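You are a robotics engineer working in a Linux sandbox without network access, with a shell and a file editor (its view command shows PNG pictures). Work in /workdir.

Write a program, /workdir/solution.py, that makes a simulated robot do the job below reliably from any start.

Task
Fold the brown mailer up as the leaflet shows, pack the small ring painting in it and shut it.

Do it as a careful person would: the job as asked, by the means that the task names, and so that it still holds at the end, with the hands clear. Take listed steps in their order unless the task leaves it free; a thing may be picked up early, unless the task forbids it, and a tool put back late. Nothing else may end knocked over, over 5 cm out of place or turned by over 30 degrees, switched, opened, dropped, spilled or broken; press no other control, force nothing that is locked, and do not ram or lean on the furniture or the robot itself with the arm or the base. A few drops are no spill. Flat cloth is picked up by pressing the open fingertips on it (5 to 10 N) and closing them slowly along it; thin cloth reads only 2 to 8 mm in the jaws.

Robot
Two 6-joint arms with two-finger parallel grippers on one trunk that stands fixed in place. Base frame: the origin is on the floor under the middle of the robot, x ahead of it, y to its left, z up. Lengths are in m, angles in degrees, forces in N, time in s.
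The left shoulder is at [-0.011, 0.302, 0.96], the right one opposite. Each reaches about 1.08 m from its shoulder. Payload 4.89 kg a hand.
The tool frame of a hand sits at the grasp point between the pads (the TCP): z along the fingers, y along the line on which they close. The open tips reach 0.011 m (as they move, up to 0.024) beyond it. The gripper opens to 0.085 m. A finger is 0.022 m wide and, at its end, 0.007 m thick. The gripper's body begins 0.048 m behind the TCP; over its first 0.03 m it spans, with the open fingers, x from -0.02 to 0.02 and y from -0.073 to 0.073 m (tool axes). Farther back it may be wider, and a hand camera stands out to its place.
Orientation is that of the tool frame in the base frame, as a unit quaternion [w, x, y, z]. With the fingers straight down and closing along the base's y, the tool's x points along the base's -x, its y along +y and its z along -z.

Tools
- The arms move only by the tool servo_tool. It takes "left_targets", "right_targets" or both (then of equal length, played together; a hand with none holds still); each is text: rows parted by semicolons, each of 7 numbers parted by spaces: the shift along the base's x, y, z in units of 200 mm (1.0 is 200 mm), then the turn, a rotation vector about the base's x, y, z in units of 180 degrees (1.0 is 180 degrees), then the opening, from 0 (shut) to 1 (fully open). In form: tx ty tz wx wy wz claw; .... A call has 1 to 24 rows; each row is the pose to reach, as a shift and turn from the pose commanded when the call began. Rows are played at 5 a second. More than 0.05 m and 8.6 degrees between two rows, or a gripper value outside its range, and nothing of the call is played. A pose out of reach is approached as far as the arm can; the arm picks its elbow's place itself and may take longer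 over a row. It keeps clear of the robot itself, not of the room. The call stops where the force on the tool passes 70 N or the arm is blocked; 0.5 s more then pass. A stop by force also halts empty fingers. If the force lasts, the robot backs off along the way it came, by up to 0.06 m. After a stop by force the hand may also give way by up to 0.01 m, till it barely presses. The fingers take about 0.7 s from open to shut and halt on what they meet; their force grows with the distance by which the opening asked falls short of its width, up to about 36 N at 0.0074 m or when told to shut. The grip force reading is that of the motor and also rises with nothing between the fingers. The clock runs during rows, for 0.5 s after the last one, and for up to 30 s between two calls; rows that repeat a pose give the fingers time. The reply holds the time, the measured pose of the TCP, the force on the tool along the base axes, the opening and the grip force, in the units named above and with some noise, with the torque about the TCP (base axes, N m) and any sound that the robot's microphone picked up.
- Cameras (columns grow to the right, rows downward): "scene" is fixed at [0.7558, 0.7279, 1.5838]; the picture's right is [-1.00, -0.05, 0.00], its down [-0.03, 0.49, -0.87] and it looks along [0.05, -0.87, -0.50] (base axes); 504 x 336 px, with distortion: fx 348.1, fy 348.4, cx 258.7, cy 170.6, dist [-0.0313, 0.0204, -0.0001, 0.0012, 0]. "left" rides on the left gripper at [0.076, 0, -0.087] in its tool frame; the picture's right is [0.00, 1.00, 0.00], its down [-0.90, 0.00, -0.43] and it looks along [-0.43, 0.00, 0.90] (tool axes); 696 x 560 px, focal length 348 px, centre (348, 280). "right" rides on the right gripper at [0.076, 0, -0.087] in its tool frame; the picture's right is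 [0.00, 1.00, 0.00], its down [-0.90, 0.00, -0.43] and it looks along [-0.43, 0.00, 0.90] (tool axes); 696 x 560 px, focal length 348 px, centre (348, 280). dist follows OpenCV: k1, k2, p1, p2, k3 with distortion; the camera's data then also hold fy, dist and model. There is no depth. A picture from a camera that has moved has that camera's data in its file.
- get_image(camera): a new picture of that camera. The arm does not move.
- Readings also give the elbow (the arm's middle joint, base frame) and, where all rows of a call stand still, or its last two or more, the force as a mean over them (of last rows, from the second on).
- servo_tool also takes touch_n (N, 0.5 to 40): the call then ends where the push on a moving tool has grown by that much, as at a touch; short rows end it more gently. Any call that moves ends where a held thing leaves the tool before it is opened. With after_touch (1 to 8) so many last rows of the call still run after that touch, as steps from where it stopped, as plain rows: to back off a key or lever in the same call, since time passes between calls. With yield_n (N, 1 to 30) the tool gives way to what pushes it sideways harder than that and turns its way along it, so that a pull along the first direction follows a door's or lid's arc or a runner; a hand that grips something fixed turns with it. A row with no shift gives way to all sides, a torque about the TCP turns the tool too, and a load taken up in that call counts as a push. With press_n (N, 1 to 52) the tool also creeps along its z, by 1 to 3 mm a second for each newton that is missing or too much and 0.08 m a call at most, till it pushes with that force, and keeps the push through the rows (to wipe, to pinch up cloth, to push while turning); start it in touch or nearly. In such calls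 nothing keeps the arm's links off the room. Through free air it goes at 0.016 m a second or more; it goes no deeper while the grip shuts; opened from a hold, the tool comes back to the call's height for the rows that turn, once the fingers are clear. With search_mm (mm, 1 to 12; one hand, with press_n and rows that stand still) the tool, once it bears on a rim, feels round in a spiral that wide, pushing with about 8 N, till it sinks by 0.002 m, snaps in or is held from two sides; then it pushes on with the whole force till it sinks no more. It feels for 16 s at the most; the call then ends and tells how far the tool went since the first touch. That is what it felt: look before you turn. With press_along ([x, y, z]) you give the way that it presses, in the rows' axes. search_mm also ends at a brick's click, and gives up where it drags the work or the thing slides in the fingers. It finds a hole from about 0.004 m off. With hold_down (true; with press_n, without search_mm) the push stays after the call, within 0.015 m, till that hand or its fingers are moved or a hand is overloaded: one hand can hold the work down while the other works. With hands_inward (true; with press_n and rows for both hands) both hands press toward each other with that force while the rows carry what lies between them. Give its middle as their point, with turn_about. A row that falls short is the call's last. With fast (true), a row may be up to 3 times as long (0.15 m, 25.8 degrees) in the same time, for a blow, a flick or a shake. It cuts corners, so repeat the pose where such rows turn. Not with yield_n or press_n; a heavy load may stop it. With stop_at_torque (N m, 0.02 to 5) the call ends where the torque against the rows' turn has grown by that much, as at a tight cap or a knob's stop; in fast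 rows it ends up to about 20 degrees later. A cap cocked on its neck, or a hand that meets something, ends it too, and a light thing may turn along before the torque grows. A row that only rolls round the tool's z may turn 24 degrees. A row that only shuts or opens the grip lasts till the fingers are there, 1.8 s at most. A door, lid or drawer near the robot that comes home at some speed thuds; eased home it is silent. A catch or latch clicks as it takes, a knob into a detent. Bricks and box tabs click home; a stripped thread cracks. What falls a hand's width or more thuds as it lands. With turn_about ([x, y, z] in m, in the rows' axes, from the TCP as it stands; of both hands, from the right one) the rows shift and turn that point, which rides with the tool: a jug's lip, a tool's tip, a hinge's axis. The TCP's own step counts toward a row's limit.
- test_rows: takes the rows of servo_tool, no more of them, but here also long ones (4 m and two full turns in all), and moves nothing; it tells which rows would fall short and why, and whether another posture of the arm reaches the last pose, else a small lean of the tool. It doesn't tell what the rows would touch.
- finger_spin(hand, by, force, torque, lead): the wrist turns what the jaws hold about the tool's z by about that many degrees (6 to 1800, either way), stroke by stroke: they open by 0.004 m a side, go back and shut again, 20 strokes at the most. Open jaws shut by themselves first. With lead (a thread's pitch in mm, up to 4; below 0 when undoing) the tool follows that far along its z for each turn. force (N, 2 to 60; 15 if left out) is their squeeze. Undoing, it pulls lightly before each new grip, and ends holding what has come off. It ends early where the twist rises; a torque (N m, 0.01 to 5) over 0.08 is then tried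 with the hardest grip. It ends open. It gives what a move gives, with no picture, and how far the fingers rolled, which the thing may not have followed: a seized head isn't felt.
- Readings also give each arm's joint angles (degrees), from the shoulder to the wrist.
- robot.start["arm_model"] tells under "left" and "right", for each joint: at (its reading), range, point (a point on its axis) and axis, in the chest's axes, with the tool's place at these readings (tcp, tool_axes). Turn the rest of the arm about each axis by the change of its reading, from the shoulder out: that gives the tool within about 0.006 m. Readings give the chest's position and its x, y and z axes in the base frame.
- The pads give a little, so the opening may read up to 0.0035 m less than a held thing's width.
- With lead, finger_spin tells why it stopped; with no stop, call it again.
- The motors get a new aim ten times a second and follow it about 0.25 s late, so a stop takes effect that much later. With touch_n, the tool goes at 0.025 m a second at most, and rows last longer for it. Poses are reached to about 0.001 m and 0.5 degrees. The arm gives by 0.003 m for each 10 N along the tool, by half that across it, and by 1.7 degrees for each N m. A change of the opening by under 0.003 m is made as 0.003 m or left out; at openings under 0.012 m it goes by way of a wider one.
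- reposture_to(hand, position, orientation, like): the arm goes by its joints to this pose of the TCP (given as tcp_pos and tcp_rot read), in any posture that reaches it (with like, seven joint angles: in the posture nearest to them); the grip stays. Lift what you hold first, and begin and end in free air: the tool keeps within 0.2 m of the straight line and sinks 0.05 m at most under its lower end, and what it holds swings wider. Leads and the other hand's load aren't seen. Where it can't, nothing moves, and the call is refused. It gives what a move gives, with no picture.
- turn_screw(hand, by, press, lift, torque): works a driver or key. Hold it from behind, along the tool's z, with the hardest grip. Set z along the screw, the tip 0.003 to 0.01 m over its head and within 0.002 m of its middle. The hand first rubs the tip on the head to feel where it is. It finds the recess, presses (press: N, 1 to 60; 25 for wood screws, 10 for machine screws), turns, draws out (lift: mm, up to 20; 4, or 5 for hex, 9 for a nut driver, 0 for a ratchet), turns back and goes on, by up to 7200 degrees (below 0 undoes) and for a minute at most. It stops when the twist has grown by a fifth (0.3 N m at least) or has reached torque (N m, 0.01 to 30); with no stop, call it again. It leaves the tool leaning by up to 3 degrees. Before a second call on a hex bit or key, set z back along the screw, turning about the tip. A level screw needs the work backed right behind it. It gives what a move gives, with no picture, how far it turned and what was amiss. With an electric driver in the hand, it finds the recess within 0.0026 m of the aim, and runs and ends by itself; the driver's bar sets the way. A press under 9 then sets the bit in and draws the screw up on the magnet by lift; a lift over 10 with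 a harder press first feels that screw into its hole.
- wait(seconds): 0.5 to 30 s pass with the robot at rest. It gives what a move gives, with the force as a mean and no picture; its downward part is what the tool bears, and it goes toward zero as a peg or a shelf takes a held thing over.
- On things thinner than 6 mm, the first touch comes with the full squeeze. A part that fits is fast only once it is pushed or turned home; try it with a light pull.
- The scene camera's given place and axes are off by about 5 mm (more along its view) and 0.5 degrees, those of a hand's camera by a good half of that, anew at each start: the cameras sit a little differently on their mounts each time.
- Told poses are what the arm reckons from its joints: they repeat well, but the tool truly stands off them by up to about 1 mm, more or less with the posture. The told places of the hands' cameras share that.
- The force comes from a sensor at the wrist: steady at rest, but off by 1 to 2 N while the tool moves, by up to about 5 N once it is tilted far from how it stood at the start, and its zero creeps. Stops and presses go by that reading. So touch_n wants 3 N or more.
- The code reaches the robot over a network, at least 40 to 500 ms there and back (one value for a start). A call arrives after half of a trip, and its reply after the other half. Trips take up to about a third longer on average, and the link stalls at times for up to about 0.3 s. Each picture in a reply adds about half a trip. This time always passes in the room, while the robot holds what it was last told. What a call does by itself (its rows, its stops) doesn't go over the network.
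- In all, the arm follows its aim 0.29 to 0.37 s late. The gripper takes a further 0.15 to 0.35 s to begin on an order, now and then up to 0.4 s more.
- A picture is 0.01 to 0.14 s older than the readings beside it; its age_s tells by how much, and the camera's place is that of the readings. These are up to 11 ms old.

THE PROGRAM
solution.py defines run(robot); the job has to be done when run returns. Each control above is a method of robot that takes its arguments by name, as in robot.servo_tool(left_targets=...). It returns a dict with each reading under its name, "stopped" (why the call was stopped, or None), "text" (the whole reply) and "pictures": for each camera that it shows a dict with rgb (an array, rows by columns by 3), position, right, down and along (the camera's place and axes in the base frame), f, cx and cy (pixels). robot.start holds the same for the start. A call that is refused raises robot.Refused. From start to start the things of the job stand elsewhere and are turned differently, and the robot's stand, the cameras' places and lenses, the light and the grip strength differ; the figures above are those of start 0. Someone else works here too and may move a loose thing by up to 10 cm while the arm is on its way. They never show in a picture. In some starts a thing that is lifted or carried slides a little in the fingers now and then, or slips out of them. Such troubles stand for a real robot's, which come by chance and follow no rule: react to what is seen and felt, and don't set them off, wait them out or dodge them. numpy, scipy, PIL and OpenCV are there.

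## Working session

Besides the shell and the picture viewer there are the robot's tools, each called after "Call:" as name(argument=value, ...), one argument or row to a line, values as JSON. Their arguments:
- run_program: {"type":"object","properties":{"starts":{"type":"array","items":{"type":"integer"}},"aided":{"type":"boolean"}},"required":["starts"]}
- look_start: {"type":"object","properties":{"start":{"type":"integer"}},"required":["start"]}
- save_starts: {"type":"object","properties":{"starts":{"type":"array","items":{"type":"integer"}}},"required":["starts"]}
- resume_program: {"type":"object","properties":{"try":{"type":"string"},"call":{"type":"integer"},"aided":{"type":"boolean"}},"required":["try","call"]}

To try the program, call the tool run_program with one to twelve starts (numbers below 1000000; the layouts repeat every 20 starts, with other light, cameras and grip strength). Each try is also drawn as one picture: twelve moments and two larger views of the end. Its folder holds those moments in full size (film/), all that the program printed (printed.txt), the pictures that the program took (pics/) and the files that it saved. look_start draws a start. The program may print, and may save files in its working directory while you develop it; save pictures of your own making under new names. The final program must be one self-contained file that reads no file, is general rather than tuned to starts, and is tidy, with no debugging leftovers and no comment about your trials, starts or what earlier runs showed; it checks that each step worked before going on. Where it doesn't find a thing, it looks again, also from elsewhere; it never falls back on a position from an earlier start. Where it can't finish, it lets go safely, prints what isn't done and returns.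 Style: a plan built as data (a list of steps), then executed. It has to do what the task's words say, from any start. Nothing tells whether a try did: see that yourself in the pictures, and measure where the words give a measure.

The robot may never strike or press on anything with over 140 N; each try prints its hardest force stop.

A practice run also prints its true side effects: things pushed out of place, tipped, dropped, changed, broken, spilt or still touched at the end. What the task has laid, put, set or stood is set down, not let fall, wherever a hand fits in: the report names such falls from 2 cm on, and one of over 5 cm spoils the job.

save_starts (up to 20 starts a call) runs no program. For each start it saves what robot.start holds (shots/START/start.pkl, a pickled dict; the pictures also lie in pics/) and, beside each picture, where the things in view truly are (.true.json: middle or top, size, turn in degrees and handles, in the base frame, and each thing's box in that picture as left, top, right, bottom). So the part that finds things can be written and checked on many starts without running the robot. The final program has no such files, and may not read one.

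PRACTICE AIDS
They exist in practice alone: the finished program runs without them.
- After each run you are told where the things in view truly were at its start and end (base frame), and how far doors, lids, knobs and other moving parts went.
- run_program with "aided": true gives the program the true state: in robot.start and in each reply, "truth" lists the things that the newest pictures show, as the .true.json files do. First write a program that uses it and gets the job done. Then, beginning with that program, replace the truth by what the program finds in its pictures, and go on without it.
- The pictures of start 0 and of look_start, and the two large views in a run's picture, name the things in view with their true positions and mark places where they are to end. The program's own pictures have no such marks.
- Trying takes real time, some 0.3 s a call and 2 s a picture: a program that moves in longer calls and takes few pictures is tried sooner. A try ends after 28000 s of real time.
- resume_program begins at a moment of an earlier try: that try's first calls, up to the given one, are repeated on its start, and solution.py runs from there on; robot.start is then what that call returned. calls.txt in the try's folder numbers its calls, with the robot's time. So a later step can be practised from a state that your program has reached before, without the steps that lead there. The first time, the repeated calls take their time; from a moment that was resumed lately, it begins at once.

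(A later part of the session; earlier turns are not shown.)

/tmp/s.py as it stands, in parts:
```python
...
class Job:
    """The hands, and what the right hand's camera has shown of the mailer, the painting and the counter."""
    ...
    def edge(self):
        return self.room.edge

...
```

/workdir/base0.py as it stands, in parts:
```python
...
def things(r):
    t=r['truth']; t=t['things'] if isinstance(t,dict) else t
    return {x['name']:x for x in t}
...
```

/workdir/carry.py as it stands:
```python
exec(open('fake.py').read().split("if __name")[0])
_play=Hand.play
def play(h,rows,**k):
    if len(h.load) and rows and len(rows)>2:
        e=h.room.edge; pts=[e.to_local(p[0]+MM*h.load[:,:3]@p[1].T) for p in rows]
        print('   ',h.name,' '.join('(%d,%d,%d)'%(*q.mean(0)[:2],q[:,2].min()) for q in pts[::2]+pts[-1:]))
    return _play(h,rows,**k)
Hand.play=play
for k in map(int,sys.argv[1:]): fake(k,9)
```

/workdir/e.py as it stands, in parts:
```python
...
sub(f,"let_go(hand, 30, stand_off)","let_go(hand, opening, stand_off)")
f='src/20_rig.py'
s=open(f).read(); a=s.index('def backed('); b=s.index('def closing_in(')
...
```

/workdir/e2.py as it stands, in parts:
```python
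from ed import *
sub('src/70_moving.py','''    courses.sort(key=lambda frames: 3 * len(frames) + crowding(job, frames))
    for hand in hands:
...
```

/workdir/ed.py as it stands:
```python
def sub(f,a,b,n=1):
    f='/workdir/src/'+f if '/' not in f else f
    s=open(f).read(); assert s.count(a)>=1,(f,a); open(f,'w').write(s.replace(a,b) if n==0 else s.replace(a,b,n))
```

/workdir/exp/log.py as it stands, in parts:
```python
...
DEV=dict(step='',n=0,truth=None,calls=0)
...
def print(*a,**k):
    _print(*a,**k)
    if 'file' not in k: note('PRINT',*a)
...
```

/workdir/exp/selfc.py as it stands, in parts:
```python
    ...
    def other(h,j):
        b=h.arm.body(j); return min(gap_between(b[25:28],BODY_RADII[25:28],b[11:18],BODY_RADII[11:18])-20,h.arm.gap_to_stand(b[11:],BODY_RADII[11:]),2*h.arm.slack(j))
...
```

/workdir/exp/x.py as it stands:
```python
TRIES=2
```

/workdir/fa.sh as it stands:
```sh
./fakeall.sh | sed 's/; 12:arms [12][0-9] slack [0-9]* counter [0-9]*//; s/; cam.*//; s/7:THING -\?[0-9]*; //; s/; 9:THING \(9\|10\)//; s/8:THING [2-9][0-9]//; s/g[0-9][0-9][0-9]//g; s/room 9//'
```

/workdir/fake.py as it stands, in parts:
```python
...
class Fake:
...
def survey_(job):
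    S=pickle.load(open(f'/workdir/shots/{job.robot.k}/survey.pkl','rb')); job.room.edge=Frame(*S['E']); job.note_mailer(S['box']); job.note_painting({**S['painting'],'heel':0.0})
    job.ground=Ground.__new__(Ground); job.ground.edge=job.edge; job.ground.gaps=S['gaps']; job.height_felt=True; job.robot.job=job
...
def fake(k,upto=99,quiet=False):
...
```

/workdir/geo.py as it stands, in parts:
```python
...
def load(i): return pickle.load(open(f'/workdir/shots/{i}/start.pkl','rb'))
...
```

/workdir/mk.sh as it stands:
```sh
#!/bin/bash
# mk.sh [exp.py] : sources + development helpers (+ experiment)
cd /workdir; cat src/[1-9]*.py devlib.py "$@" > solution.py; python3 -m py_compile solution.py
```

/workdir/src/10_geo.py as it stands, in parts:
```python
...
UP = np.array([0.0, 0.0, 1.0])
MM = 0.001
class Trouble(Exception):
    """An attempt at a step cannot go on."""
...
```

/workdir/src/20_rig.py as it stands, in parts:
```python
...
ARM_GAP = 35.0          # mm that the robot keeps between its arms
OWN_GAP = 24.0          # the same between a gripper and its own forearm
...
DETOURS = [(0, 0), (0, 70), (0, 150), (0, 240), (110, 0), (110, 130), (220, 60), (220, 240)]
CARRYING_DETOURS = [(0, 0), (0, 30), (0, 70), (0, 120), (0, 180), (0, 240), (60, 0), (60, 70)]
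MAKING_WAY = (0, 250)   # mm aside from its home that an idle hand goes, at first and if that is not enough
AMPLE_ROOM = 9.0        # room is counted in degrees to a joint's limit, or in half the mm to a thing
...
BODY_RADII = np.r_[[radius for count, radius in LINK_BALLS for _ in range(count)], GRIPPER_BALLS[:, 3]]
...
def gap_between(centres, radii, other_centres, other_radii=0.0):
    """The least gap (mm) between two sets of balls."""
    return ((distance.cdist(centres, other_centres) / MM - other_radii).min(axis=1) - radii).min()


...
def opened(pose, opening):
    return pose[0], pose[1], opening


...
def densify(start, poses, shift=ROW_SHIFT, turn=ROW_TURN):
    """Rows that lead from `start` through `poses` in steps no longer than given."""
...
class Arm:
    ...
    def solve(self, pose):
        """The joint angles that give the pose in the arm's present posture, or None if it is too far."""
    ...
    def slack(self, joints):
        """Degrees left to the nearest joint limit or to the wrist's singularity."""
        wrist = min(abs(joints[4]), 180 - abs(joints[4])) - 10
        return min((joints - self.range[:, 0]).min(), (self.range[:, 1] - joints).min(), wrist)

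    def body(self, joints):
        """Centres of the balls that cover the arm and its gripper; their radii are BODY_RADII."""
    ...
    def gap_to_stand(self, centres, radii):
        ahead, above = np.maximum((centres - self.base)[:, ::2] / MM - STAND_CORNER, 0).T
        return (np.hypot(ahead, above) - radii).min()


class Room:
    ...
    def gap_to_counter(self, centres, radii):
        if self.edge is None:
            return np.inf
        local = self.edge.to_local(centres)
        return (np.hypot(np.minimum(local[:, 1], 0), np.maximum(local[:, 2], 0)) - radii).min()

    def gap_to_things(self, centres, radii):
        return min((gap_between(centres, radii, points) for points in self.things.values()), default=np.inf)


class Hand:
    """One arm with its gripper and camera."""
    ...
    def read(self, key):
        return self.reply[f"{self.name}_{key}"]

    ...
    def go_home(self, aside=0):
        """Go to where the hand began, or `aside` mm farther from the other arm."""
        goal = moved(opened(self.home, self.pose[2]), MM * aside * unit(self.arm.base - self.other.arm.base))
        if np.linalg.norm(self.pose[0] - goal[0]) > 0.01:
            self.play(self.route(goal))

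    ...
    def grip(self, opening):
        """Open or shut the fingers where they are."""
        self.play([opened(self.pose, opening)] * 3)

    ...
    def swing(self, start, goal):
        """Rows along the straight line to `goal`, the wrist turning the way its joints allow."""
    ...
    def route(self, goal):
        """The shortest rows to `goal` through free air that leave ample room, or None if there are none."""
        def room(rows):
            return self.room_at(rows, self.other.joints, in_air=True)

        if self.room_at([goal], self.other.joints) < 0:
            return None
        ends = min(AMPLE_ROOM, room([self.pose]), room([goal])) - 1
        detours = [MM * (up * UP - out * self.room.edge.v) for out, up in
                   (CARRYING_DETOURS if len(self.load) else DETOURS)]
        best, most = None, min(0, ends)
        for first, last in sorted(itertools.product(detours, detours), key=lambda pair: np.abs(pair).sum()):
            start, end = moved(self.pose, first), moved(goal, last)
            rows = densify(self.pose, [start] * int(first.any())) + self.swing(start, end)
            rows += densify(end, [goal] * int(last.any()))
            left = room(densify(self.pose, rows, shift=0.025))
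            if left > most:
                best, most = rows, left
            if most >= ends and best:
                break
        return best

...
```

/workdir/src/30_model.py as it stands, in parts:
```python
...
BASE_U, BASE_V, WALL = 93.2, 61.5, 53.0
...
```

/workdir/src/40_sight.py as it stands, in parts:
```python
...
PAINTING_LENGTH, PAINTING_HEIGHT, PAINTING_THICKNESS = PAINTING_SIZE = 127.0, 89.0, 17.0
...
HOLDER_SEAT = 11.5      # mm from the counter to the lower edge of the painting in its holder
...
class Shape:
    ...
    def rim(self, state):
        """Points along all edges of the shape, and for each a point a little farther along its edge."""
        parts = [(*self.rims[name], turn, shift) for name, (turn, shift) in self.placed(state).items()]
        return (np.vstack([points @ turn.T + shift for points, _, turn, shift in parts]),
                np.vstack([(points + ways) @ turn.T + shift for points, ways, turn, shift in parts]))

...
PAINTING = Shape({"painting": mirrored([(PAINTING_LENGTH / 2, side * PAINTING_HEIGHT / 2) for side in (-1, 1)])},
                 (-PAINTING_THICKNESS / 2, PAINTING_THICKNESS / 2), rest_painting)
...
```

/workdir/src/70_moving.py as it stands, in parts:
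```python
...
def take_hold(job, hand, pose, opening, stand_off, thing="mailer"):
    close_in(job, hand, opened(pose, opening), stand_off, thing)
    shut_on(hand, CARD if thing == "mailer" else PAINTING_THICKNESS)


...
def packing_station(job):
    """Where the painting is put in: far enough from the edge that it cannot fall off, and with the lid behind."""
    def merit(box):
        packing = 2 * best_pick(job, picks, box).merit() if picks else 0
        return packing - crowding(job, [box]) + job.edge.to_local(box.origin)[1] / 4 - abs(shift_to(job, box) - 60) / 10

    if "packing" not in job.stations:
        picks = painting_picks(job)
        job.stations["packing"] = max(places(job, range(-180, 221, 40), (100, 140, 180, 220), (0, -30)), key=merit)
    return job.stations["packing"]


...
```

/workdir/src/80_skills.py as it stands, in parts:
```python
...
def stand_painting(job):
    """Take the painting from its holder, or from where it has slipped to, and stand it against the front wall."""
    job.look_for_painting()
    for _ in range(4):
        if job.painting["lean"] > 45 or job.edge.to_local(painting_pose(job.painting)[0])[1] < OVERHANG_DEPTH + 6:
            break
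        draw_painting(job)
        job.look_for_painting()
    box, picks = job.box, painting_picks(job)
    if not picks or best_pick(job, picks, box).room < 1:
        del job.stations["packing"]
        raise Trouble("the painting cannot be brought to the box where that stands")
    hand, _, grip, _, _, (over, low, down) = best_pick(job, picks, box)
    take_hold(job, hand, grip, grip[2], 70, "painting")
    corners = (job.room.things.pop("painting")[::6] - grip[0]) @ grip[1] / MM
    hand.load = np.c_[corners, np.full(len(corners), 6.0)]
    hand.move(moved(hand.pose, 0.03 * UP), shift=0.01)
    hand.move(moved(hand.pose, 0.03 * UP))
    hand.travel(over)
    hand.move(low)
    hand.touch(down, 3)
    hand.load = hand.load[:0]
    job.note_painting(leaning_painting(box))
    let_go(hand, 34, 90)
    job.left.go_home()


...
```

View /workdir/v/p.png

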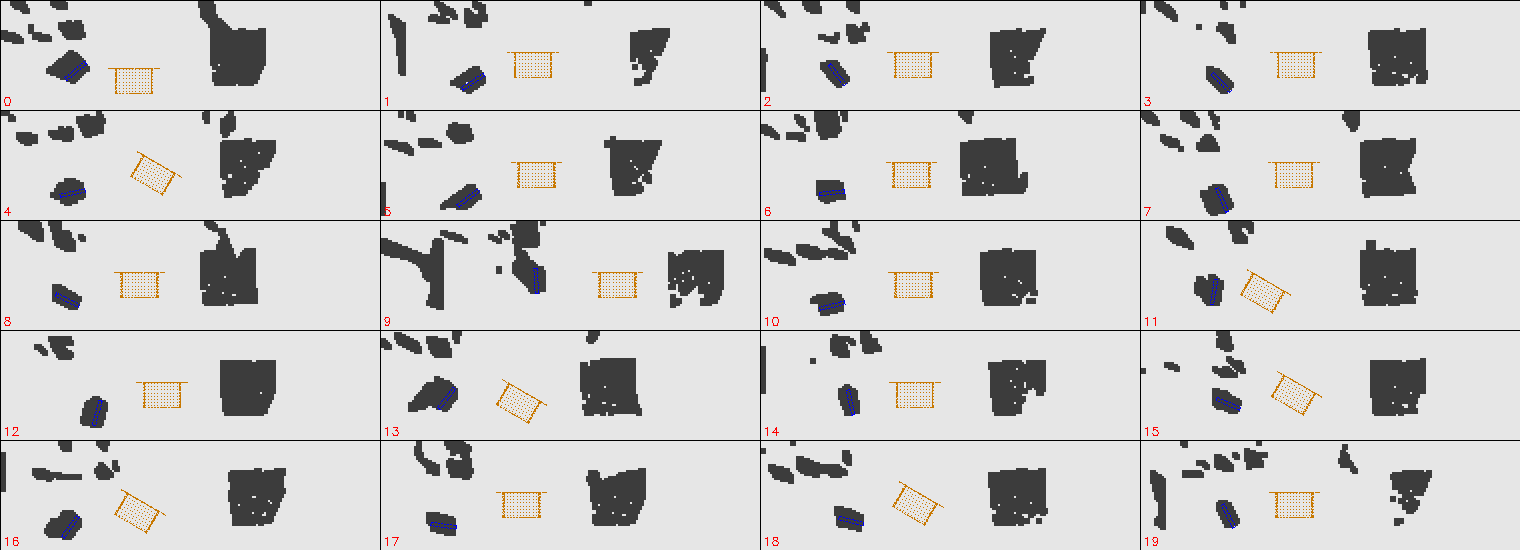

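```bash
cd /workdir && python3 - <<'EOF'
from ed import *
sub('src/70_moving.py','(100, 140, 180, 220), (0, -30))','(100, 140, 170, 200), (0, -30))')
EOF
cat > carry2.py <<'EOF'
exec(open('carry.py').read().split("for k in map")[0])
_route=Hand.route
def route(h,goal):
    if len(h.load):
        rows=densify(h.pose,h.swing(h.pose,goal),shift=0.025); out=[]
        for p in rows:
            j=h.arm.solve(p)
            if j is None: out.append([-99]*6); continue
            c=h.arm.body(j); o=h.other.arm.body(h.other.joints); L=p[0]+MM*h.load[:,:3]@p[1].T
            out.append([h.arm.slack(j),(gap_between(c,BODY_RADII,o,BODY_RADII)-ARM_GAP)/2,(gap_between(c[26:29],BODY_RADII[26:29],c[11:18],BODY_RADII[11:18])-OWN_GAP)/2,h.room.gap_to_things(c[11:],BODY_RADII[11:])/2,h.room.gap_to_things(L,h.load[:,3])/2,h.room.gap_to_counter(c[3:],BODY_RADII[3:])/2,h.arm.gap_to_stand(c[11:],BODY_RADII[11:])/2])
        out=np.array(out); print('    straight: slack,arms,own,arm-things,load-things,counter,stand',out.min(0).round(),out.argmin(0),len(out))
    return _route(h,goal)
Hand.route=route
for k in map(int,sys.argv[1:]): fake(k,9)
EOF
(./py carry2.py 0 2 3 14 > /tmp/c1.txt & ./py carry2.py 11 13 16 19 > /tmp/c2.txt; wait); cat /tmp/c1.txt /tmp/c2.txt | grep -v ",41) (\|,58) (.*,2[5-8])$" | cut -c1-330
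```

```text
    straight: slack,arms,own,arm-things,load-things,counter,stand [ 11.  87. 105. -17.   2.  54. 172.] [ 0 14 15  6  5 15 15] 16
    right (-317,172,94) (-317,132,141) (-253,125,164) (-189,119,188) (-124,113,213) (-59,107,241) (-26,104,210) (-26,104,120) (-26,104,75)
0 t=408 calls 168 pics 26 cpu 13 l(-51,70,-90)g93 r(-51,69,90)g67 r(-51,69,-90)g143 r(-31,140,0)g97 Pr70/56 room 8 | 7:THING 8; 8:THING 5
    straight: slack,arms,own,arm-things,load-things,counter,stand [ 19.  35.  48.  15.   0.  97. 220.] [ 0  0  4 19 12  0  0] 20
    right (-311,136,71) (-292,111,70) (-254,119,68) (-216,126,66) (-178,134,66) (-140,140,67) (-102,146,70) (-64,151,76) (-27,155,82) (8,160,91) (44,164,100) (61,165,75) (61,165,75)
2 t=420 calls 174 pics 28 cpu 17 l(1,50,-70)g112 l(6,70,-90)g143 r(6,70,90)g104 r(6,70,-90)g198 r(66,200,0)g138 Pr30/50 room 9 | 7:THING 9
    straight: slack,arms,own,arm-things,load-things,counter,stand [ 17.  48.  50.  15.  -1.  97. 229.] [ 0  0  5 19 12  0  0] 20
    right (-290,127,101) (-253,134,95) (-216,140,89) (-179,146,85) (-141,150,81) (-104,154,81) (-67,157,81) (-30,160,86) (5,162,91) (40,164,98) (75,165,105) (75,165,75)
3 t=418 calls 173 pics 28 cpu 19 l(34,49,-69)g124 l(20,70,-90)g140 r(20,70,90)g97 r(20,70,-90)g193 r(80,200,0)g190 Pr30/50 room 9 | 7:THING 10
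    straight: slack,arms,own,arm-things,load-things,counter,stand [ 24.  37.  39.  15.   0.  97. 224.] [ 0  0  0 15  8  0  0] 16
    right (-247,188,101) (-204,189,96) (-162,188,91) (-119,186,89) (-77,183,87) (-36,179,90) (3,174,92) (42,170,99) (79,164,105) (79,164,75)
14 t=418 calls 173 pics 28 cpu 21 l(18,50,-69)g78 l(14,69,-90)g105 r(14,69,90)g62 r(14,69,-90)g156 r(74,200,0)g164 Pr30/50 room 9 | 7:THING 10
    straight: slack,arms,own,arm-things,load-things,counter,stand [ 25.   4.  21.  18.  -2.  77. 188.] [ 0 39 39 39 32  8 39] 40
    left (-328,168,94) (-328,128,141) (-314,128,132) (-301,129,123) (-288,128,114) (-276,128,106) (-264,127,97) (-254,126,90) (-243,125,83) (-233,125,77) (-223,124,72) (-213,124,69) (-204,124,66) (-195,125,64) (-185,125,62) (-175,127,63) (-165,129,63) (-154,131,65) (-143,133,67) (-132,136,70) (-120,139,72) (-107,142,75) (-107,14
11 t=419 calls 171 pics 26 cpu 17 l(13,70,-90)g112 r(13,70,90)g151 r(13,70,-90)g238 r(-86,169,-30)g94 Pl50/50 room 9 | 7:THING 9
    straight: slack,arms,own,arm-things,load-things,counter,stand [ 14.  18.   8.  17.  10.  57. 145.] [43 43 43 43 43 43 43] 44
    left (-357,206,65) (-347,205,57) (-336,205,52) (-325,204,50) (-314,204,51) (-302,203,55) (-290,203,59) (-276,202,51) (-263,202,46) (-248,202,45) (-233,201,48) (-217,201,53) (-202,200,61) (-186,199,71) (-170,198,83) (-155,196,97) (-140,194,100) (-126,191,89) (-112,188,80) (-99,184,74) (-86,180,71) (-73,176,72) (-67,174,75)
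13 t=420 calls 171 pics 26 cpu 7 l(-67,70,-90)g94 r(-67,70,90)g108 r(-67,70,-90)g187 r(-47,200,-30)g155 Pl70/85 room 6 | 7:THING 8
    straight: slack,arms,own,arm-things,load-things,counter,stand [ 14. -24.  13.  19.  -2.  76. 159.] [42 23 42 42 36  7 42] 43
    straight: slack,arms,own,arm-things,load-things,counter,stand [ 14.  32.  13.  19.  -2.  76. 159.] [42 42 42 42 36  7 42] 43
    left (-338,112,68) (-325,111,63) (-312,110,59) (-300,109,56) (-288,108,54) (-276,108,54) (-264,107,54) (-253,107,56) (-241,107,57) (-230,107,60) (-219,107,63) (-207,107,66) (-196,108,71) (-184,108,74) (-173,108,79) (-161,109,84) (-150,109,90) (-138,110,97) (-123,110,107) (-108,112,118) (-92,111,131) (-76,112,145) (-76,152,98
16 t=434 calls 178 pics 28 cpu 18 l(13,49,-69)g132 l(4,70,-90)g122 r(4,70,90)g122 r(4,70,-90)g207 r(-55,200,-30)g36 Pl60/50 room 9 | 7:THING 10
    straight: slack,arms,own,arm-things,load-things,counter,stand [ 31.  50.  44.  15.   1.  97. 229.] [15  0  1 15  9  0  0] 16
    right (-259,169,101) (-215,174,94) (-171,176,87) (-127,177,85) (-84,176,83) (-41,174,86) (0,171,89) (40,168,97) (78,164,105) (78,164,75)
19 t=430 calls 180 pics 30 cpu 22 l(40,16,-22)g64 l(12,63,-83)g94 l(13,70,-90)g104 r(13,70,90)g61 r(13,70,-90)g155 r(73,200,0)g148 Pr30/50 room 9 | 2:OWN 7/58; 7:THING 10
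```

```bash
cd /workdir && python3 - <<'EOF'
from ed import *
sub('src/20_rig.py','CARRYING_DETOURS = [(0, 0), (0, 30), (0, 70), (0, 120), (0, 180), (0, 240), (60, 0), (60, 70)]','CARRYING_DETOURS = [(0, 0), (0, 25), (0, 50), (0, 80), (0, 120), (0, 180), (0, 240), (60, 70), (60, 150)]')
EOF
(./py carry.py 0 2 9 > /tmp/c1.txt & ./py carry.py 11 13 16 > /tmp/c2.txt; wait); cat /tmp/c1.txt /tmp/c2.txt | grep -v ",41) (\|,5[78]) (.*,2[5-8])$" | cut -c1-420; grep -n "def leaning_painting" -A34 src/40_sight.py; grep -n "def find_painting" -B22 -A30 src/40_sight.py
```

```text
    right (-317,172,94) (-317,132,141) (-253,125,164) (-189,119,188) (-124,113,213) (-59,107,241) (-26,104,210) (-26,104,120) (-26,104,75)
0 t=408 calls 168 pics 26 cpu 12 l(-51,70,-90)g93 r(-51,69,90)g67 r(-51,69,-90)g143 r(-31,140,0)g97 Pr70/56 room 8 | 7:THING 8; 8:THING 5
    right (-292,167,71) (-254,170,71) (-216,171,71) (-178,172,72) (-140,173,75) (-102,172,80) (-65,171,88) (-28,170,97) (8,168,108) (44,166,119) (61,165,100) (61,165,75)
2 t=419 calls 173 pics 28 cpu 16 l(1,50,-70)g112 l(6,70,-90)g143 r(6,70,90)g104 r(6,70,-90)g198 r(66,200,0)g138 Pr30/50 room 9 | 7:THING 9
    left (80,215,94) (80,175,141) (150,176,126) (219,175,111) (287,174,100) (353,171,89) (419,168,82) (482,164,75) (482,164,75)
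9 t=429 calls 185 pics 32 cpu 15 l(416,11,-20)g130 l(409,33,-60)g60 l(422,63,-93)g39 l(427,69,-100)g38 r(427,69,80)g160 r(427,69,-100)g225 r(487,200,0)g121 Pl40/68 room 9 | 2:OWN -12/46; 3:OWN -30/40
    left (-328,168,94) (-328,128,141) (-314,128,132) (-301,129,123) (-288,128,114) (-276,128,106) (-264,127,97) (-254,126,90) (-243,125,83) (-233,125,77) (-223,124,72) (-213,124,69) (-204,124,66) (-195,125,64) (-185,125,62) (-175,127,63) (-165,129,63) (-154,131,65) (-143,133,67) (-132,136,70) (-120,139,72) (-107,142,75) (-107,142,75)
11 t=419 calls 171 pics 26 cpu 17 l(13,70,-90)g112 r(13,70,90)g151 r(13,70,-90)g238 r(-86,169,-30)g94 Pl50/50 room 9 | 7:THING 9
    left (-357,206,65) (-347,205,57) (-336,205,52) (-325,204,50) (-314,204,51) (-302,203,55) (-290,203,59) (-276,202,51) (-263,202,46) (-248,202,45) (-233,201,48) (-217,201,53) (-202,200,61) (-186,199,71) (-170,198,83) (-155,196,97) (-140,194,100) (-126,191,89) (-112,188,80) (-99,184,74) (-86,180,71) (-73,176,72) (-67,174,75)
13 t=420 calls 171 pics 26 cpu 7 l(-67,70,-90)g94 r(-67,70,90)g108 r(-67,70,-90)g187 r(-47,200,-30)g155 Pl70/85 room 6 | 7:THING 8
    left (-338,112,68) (-325,111,63) (-312,110,59) (-300,109,56) (-288,108,54) (-276,108,54) (-264,107,54) (-253,107,56) (-241,107,57) (-230,107,60) (-219,107,63) (-207,107,66) (-196,108,71) (-184,108,74) (-173,108,79) (-161,109,84) (-150,109,90) (-138,110,97) (-123,110,107) (-108,112,118) (-92,111,131) (-76,112,145) (-76,152,98) (-76,172,75)
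16 t=434 calls 178 pics 28 cpu 17 l(13,49,-69)g132 l(4,70,-90)g122 r(4,70,90)g122 r(4,70,-90)g207 r(-55,200,-30)g36 Pl60/50 room 9 | 7:THING 10
377:def leaning_painting(box, u=0.0, v=-BASE_V):
378-    """The state of the painting when it leans on the front wall, with the middle of its upper edge at u, v."""
379-    lean = 180 - PAINTING_LEAN[1]
380-    return state_of(Frame(box.at(u, v - PAINTING_HEIGHT / 2 * cosd(lean), CARD), box.yaw), {"lean": lean, "heel": 0.0})
381-
382-
383-def find_counter_edge(views, height, foot, rough=None):
384-    """The frame of the counter's front edge (near a `rough` one), its origin across from `foot`; or None."""
385-    points = []
386-    for view in views:
387-        evidence = counter_evidence(view)
388-        rise = np.dstack(np.gradient(cv2.GaussianBlur(evidence.astype(np.float32), (0, 0), 3))[::-1])
389-        top = (evidence > 0).astype(np.uint8)
390-        pixels = np.argwhere(top > cv2.erode(top, np.ones((3, 3))))[::2, ::-1]
391-        normals = -rise[pixels[:, 1], pixels[:, 0]]
392-        normals /= np.linalg.norm(normals, axis=1, keepdims=True) + 1e-9
393-        beyond = sample(view.light, pixels + 22 * normals)
394-        offsets = find_edges(view, evidence, pixels, normals, 2)
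395-        good = np.isfinite(offsets) & (beyond > 0) & (beyond < 0.4)
396-        points += list(view.on_level((pixels + offsets[:, None] * normals)[good], height))
397-    points = np.array([(p - foot)[:2] / MM for p in points if rough is None or abs(rough.to_local(p)[1]) < 50])
398-    if len(points) < 60:
399-        return None
400-    votes = [(np.histogram(points @ heading(way)[:2], bins=np.arange(0, 1500, 8))[0], way) for way in range(360)]
401-    counts, way = max(votes, key=lambda vote: vote[0].max())
402-    inward, depth = heading(way)[:2], 8 * counts.argmax() + 4
403-    for band in (10, 5, 3, 2):
404-        near = points[np.abs(points @ inward - depth) < band]
405-        if len(near) < 40:
406-            return None
407-        normal = np.linalg.svd(near - near.mean(axis=0), full_matrices=False)[2][1]
408-        inward = normal * np.sign(normal @ inward)
409-        depth = near.mean(axis=0) @ inward
410-    return Frame([*(foot[:2] + MM * depth * inward), height], bearing(inward) - 90)
411-
302-        state = MAILER.match(view, evidence, guesses, ("x", "y", "z", "yaw"))
303-        fits.append(MAILER.fit([(view, evidence)], state, dict(x=50, y=50, z=50, yaw=20), reaches=(14, 10, 5, 3, 3)))
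304-    return max(fits, key=lambda fit: fit[1])
305-
306-
307-def find_mailer(view, evidence, last, hoped, locked, turns):
308-    """The mailer, and the share of its outline that fits.
309-
310-    It is sought near its `last` state, with and without the folds `hoped` for. `locked` folds do not give.
311-    """
312-    last = {**dict.fromkeys(hoped, 0.0), **last, **locked}
313-    likely = {name: angle for name, angle in {**last, **hoped}.items() if name in PANELS and name not in locked}
314-    guesses = [{**last, "yaw": last["yaw"] + turn,
315-                **{name: last[name] + part * (angle - last[name]) for name, angle in hoped.items()}}
316-               for part in ((0, 0.35, 0.7, 1) if hoped else (0,)) for turn in turns]
317-    state = MAILER.match(view, evidence, guesses, ("x", "y", "yaw", *likely), likely)
318-    slack = {name: 1.5 for name in ("lid", "flap", ("wing", 1), ("wing", -1))}
319-    spreads = {"x": 10, "y": 10, "yaw": 5, **slack, **dict.fromkeys(likely, 4)}
320-    state, share = MAILER.fit([(view, evidence)], {**dict.fromkeys(slack, 0.0), **state}, spreads, reaches=(8, 4, 3, 3))
321-    return {name: value for name, value in state.items() if name in last}, share
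322-
323-
324:def find_painting(views, edge):
325-    """The painting, and the share of its outline that fits: in its holder, or else upright or flat on the counter."""
326-    shown = [(view, painting_evidence(view, edge)) for view in views]
327-    rests = ((HOLDER_SEAT, 90.0, {}), (0.0, 90.0, {"heel": 5, "z": 1}), (0.0, 0.0, {"lean": 5}))
328-    found = [(0.0, None, 0.0)]
329-    for (view, evidence), (seat, lean, free) in itertools.product(shown, rests):
330-        resting = {"z": edge.origin[2] / MM + seat, "lean": lean, "heel": 0.0}
331-        for pixels in blobs(evidence * view.over_counter(edge)):
332-            if 300 < len(pixels) < 30000:
333-                guesses = guesses_on(view, pixels, resting, rest_painting(resting)["painting"][1], range(0, 180, 15))
334-                state = PAINTING.match(view, evidence, guesses, ("x", "y", "yaw"))
335-                state, share = PAINTING.fit(shown, state, dict(x=20, y=20, yaw=15, **free))
336-                if abs(edge.to_local(frame_of(state).origin)[1]) < COUNTER_DEPTH:
337-                    found.append((share * (0.7 if free else 1), state, share))
338-    return max(found, key=lambda option: option[0])[1:]
339-
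340-
341-def find_packed(view, box):
342-    """The painting in the box, leaning on the front wall or flat on the floor; None if it does not show there."""
343-    def spots(pixels, height):
344-        return box.to_local(view.on_level(pixels, box.origin[2] + MM * height))[:, :2].astype(np.float32)
345-
346-    patches = [pixels for pixels in blobs(blue_evidence(view), 3, 40)
347-               if len(pixels) > 100 and (np.abs(spots(pixels, WALL).mean(axis=0)) < (BASE_U, BASE_V + 25)).all()]
348-    if not patches:
349-        return None
350-    tops = [spots(pixels, PAINTING_HEIGHT) for pixels in patches]
351-    in_line = [top for top in tops if abs(top[:, 1].mean() - tops[0][:, 1].mean()) < 8]
352-    (u, v), size, _ = cv2.minAreaRect(np.vstack(in_line))
353-    if min(size) < 30 and max(size) > 0.7 * PAINTING_LENGTH and v < -45:
354-        hidden = max(0, PAINTING_LENGTH - max(size)) / 2
```

```bash
cd /workdir && python3 - <<'EOF'
from ed import *
sub('src/20_rig.py','''        ends = min(AMPLE_ROOM, room([self.pose]), room([goal])) - 1
        detours = [MM * (up * UP - out * self.room.edge.v) for out, up in
                   (CARRYING_DETOURS if len(self.load) else DETOURS)]
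''','''        ways, enough = (CARRYING_DETOURS, AMPLE_ROOM / 2) if len(self.load) else (DETOURS, AMPLE_ROOM)
        detours = [MM * (up * UP - out * self.room.edge.v) for out, up in ways]
        ends = min(enough, room([self.pose]), room([goal])) - 1
''')
sub('src/80_skills.py','''    take_hold(job, hand, grip, grip[2], 70, "painting")
''','''    take_hold(job, hand, grip, grip[2], 70, "painting")
    hand.other.go_home()
''')
EOF
(./py carry.py 0 1 2 3 4 5 6 7 8 9 > /tmp/c1.txt & ./py carry.py 10 11 12 13 14 15 16 17 18 19 > /tmp/c2.txt; wait); cat /tmp/c1.txt /tmp/c2.txt | grep -v ",41) (\|,5[78]) (.*,2[5-8])$" | sed 's/ t=.*Pl/ Pl/; s/ t=.*Pr/ Pr/' | cut -c1-420
```

```text
    right (-317,172,94) (-317,132,141) (-253,125,164) (-189,119,188) (-124,113,213) (-59,107,241) (-26,104,210) (-26,104,120) (-26,104,75)
0 Pr70/56 room 8 | 7:THING 8; 8:THING 5
    right (-196,141,71) (-130,146,72) (-63,152,73) (3,158,74) (70,164,75) (70,164,75)
1 Pr30/50 room 9 | 7:THING 10; 8:THING 32
    right (-292,167,70) (-254,170,67) (-216,171,65) (-178,172,63) (-140,173,64) (-102,172,66) (-65,171,71) (-28,170,78) (8,168,86) (44,166,95) (61,165,75) (61,165,75)
2 Pr30/50 room 9 | 7:THING 9
    right (-271,131,69) (-234,137,66) (-197,143,63) (-160,148,62) (-122,152,62) (-85,156,65) (-48,159,70) (-12,161,77) (23,163,86) (58,165,95) (75,165,75) (75,165,75)
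3 Pr30/50 room 9 | 7:THING 10
    right (-290,134,71) (-205,142,71) (-120,150,72) (-34,159,73) (51,166,75) (51,166,75)
4 Pr40/56 room 9 | 7:THING 9; 8:THING 33
    right (-217,112,71) (-142,125,72) (-66,137,73) (10,151,74) (87,164,75) (87,164,75)
5 Pr30/50 room 9 | 8:THING 37
    right (-293,135,71) (-210,143,72) (-126,151,72) (-41,159,74) (43,166,75) (43,166,75)
6 Pr40/50 room 9 | 2:OWN -10/34; 7:THING 9; 8:THING 34
    right (-266,106,70) (-218,118,67) (-171,129,66) (-123,138,67) (-77,145,71) (-31,151,77) (12,157,85) (54,162,95) (75,164,75) (75,164,75)
7 Pr30/50 room 9 | 2:OWN 4/53; 7:THING 10
    left (-315,145,72) (-227,154,73) (-140,162,74) (-96,166,75)
8 Pl70/50 room 9 | 7:THING 8; 8:THING 96
    left (115,231,74) (185,221,79) (253,210,86) (320,197,94) (386,184,105) (450,171,118) (482,164,100) (482,164,75)
9 Pl40/68 room 9 | 2:OWN -12/46; 3:OWN -30/40
    right (-291,122,71) (-206,133,71) (-120,144,72) (-33,155,73) (54,166,75) (54,166,75)
10 Pr40/50 room 9 | 8:THING 39
    left (-321,187,69) (-308,184,67) (-295,181,64) (-283,178,61) (-271,174,59) (-259,170,57) (-248,167,56) (-238,163,56) (-228,159,57) (-218,156,58) (-209,153,61) (-200,150,64) (-190,148,69) (-180,146,74) (-170,145,81) (-160,144,88) (-149,143,96) (-138,142,104) (-126,142,112) (-113,142,121) (-107,142,100) (-107,142,75)
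11 Pl50/50 room 9 | 7:THING 9
    right (-182,138,71) (-125,146,71) (-69,152,73) (-13,157,78) (39,160,85) (91,163,95) (116,163,75) (116,163,75)
12 Pr40/56 room 9 | 7:THING 9
    left (-357,206,65) (-347,205,57) (-336,205,52) (-325,204,50) (-314,204,51) (-302,203,55) (-290,203,59) (-276,202,51) (-263,202,46) (-248,202,45) (-233,201,48) (-217,201,53) (-202,200,61) (-186,199,71) (-170,198,83) (-155,196,97) (-140,194,100) (-126,191,89) (-112,188,80) (-99,184,74) (-86,180,71) (-73,176,72) (-67,174,75)
13 Pl70/85 room 6 | 7:THING 8
    right (-225,188,70) (-183,188,68) (-140,187,67) (-98,185,69) (-57,181,73) (-16,177,78) (23,172,86) (61,167,95) (79,164,75) (79,164,75)
14 Pr30/50 room 9 | 7:THING 10
    right (-215,172,71) (-138,170,72) (-61,168,73) (15,167,74) (54,166,75)
15 Pr40/56 room 9 | 7:THING 9; 8:THING 43
    left (-345,113,96) (-331,114,87) (-318,116,79) (-306,118,73) (-294,119,67) (-282,122,63) (-270,123,60) (-259,126,58) (-247,128,56) (-236,131,55) (-225,134,56) (-213,136,56) (-202,139,56) (-190,142,57) (-179,145,58) (-167,149,60) (-156,152,62) (-144,155,66) (-130,159,70) (-115,162,77) (-100,166,85) (-84,170,94) (-76,172,75) (-76,172,75)
16 Pl60/50 room 9 | 7:THING 10
    right (-333,120,70) (-245,131,69) (-159,142,70) (-73,153,72) (12,164,75) (12,164,75)
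17 Pr40/50 room 9 | 2:OWN -26/43; 7:THING 8; 8:THING 60
    right (-201,141,71) (-126,148,72) (-51,155,73) (24,163,74) (62,166,75)
18 Pr40/50 room 9 | 7:THING 10; 8:THING 54
    right (-237,172,69) (-193,175,65) (-149,177,64) (-105,177,65) (-62,175,68) (-20,173,75) (20,170,83) (59,166,95) (78,164,75) (78,164,75)
19 Pr30/50 room 9 | 2:OWN 7/58; 7:THING 10
```

```bash
cd /workdir && grep -n "def card_points" -A10 src/*.py; cat > t1.py <<'EOF'
exec(open('fake.py').read().split("if __name")[0])
k=1; r=Fake(k); r.k=k; r.notes=[]; job=Job(r); survey_(job)
P=job.room.things['painting']; A=PAINTING.rim(job.painting)[0]; print(len(P),len(A))
for s in (1,2,3,6): print(s,distance.cdist(A,P[::s]).min(1).max()/MM)
print(PAINTING_LENGTH,PAINTING_HEIGHT,PAINTING_THICKNESS,HOLDER_SEAT,WALL,BASE_U,BASE_V)
EOF
./py t1.py
```

```text
src/30_model.py:94:def card_points(folds):
src/30_model.py-95-    """Points that cover the mailer, in its own frame."""
src/30_model.py-96-    return np.vstack([CARD_COVER[name] @ turn.T + shift for name, (turn, shift) in fold(folds).items()])
128 384
1 4.94444444444464
2 14.65384615384616
3 19.777777777777672
6 29.66666666666673
127.0 89.0 17.0 11.5 53.0 93.2 61.5
```

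```bash
cd /workdir && python3 - <<'EOF'
from ed import *
sub('src/80_skills.py','''    corners = (job.room.things.pop("painting")[::6] - grip[0]) @ grip[1] / MM
    hand.load = np.c_[corners, np.full(len(corners), 6.0)]
''','''    rim = (job.room.things.pop("painting") - grip[0]) @ grip[1] / MM
    hand.load = np.c_[rim, np.full(len(rim), 5.0)]
''')
EOF
cat > exp/drop2.py <<'EOF'
# the painting is let fall while it is on its way to the box, once
_hmove=Hand.travel
def _travel(h,goal,settle=0):
    if len(h.load) and not DEV.get('dropped'):
        DEV['dropped']=True; rows=h.route(goal); part=np.random.default_rng().uniform(*DEV.get('parts',(0.0,0.6))); n=int(len(rows)*part)
        print('DROP after row',n,'of',len(rows))
        h.load=h.load[:0]; h.play(rows[:n]+[opened(r,23) for r in rows[n:n+3]]); h.grip(0); raise Trouble('dropped')
    _hmove(h,goal,settle)
Hand.travel=_travel
EOF
echo "DEV['stop']=10" > exp/x.py; ./mk.sh exp/log.py exp/drop2.py exp/x.py; bash fa.sh | cut -c1-200
```

```text
0 t=592 cpu 15 l(-51,70,-90)g93 r(-51,69,90)g67 r(-51,69,-90) r(-31,140,0)g97 Pr70/56 room 8 r(88,70,60) | 8:THING 5
1 t=603 cpu 20 l(10,63,-83)g62 l(5,69,-90)g66 r(5,69,90)g23 r(5,69,-90) r(65,200,0) Pr30/50  r(95,69,60) | 
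2 t=597 cpu 19 l(1,50,-70) l(6,70,-90) r(6,70,90) r(6,70,-90) r(66,200,0) Pr30/50  r(96,70,60) | 7:THING 9
3 t=599 cpu 18 l(34,49,-69) l(20,70,-90) r(20,70,90)g97 r(20,70,-90) r(80,200,0) Pr30/50  r(80,70,60) | 7:THING 10
4 t=622 cpu 20 l(46,15,19) l(3,37,-55) l(5,70,-90) r(5,70,90) r(5,70,-90) r(65,200,-30) Pr40/56  r(95,70,60) | 
5 t=602 cpu 19 l(42,49,-69)g92 l(22,70,-90) r(22,70,90)g59 r(22,70,-90) r(82,200,0) Pr30/50  r(82,69,60) | 
6 t=603 cpu 19 l(-7,19,-29)g68 l(-2,69,-90)g26 r(-2,69,90) r(-2,69,-90) r(57,200,-30)g99 Pr40/50  r(87,69,60) | 2:OWN -10/34; 
7 t=597 cpu 23 l(2,56,-76) l(10,70,-90) r(10,70,90)g87 r(10,70,-90) r(70,199,0) Pr30/50  r(100,70,60) | 2:OWN 4/53; 7:THING 10
8 t=584 cpu 15 l(-62,70,-90)g87 r(-62,70,90)g75 r(-62,70,-90) r(-82,200,-30) Pl70/50  r(97,69,60) | 
9 t=601 cpu 16 l(416,11,-20) l(409,33,-60)g60 l(422,63,-93)g39 l(427,69,-100)g38 r(427,69,80) r(427,69,-100) r(487,200,0) Pl40/68  r(637,50,30)g28 | 2:OWN -12/46; 3:OWN -30/40
10 t=594 cpu 17 l(8,70,-90) r(8,69,90) r(8,69,-90) r(68,199,-30) Pr40/50  r(158,70,75) | 
11 t=601 cpu 18 l(13,70,-90) r(13,70,90) r(13,70,-90) r(-86,169,-30)g94 Pl50/50  r(93,70,60) | 7:THING 9
12 t=600 cpu 20 l(36,37,-56)g44 l(11,70,-90)g62 r(11,69,90)g20 r(11,69,-90) r(111,199,0) Pr40/56  r(111,70,60) | 7:THING 9
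13 t=600 cpu 9 l(-67,70,-90)g94 r(-67,70,90) r(-67,70,-90) r(-47,200,-30) Pl70/85 room 6 r(102,70,60) | 7:THING 8
14 t=596 cpu 21 l(18,50,-69)g78 l(14,69,-90) r(14,69,90)g62 r(14,69,-90) r(74,200,0) Pr30/50  r(104,69,60) | 7:THING 10
15 t=586 cpu 13 l(8,70,-90)g90 r(8,69,90)g55 r(8,69,-90) r(68,200,-30) Pr40/56  r(98,70,60) | 
16 t=617 cpu 19 l(13,49,-69) l(4,70,-90) r(4,70,90) r(4,70,-90) r(-55,200,-30)g36 Pl60/50  r(94,70,60) | 7:THING 10
17 t=586 cpu 17 l(-52,69,-90) r(-52,69,90) r(-52,69,-90) r(7,200,0) Pr40/50  r(97,70,60) | 2:OWN -26/43; 
18 t=586 cpu 16 l(15,70,-90)g86 r(15,69,90)g43 r(15,69,-90) r(75,199,-30) Pr40/50  r(105,69,60) | 
19 t=608 cpu 23 l(40,16,-22)g64 l(12,63,-83)g94 l(13,70,-90) r(13,70,90)g61 r(13,70,-90) r(73,200,0) Pr30/50  r(103,70,60) | 2:OWN 7/58; 7:THING 10
```

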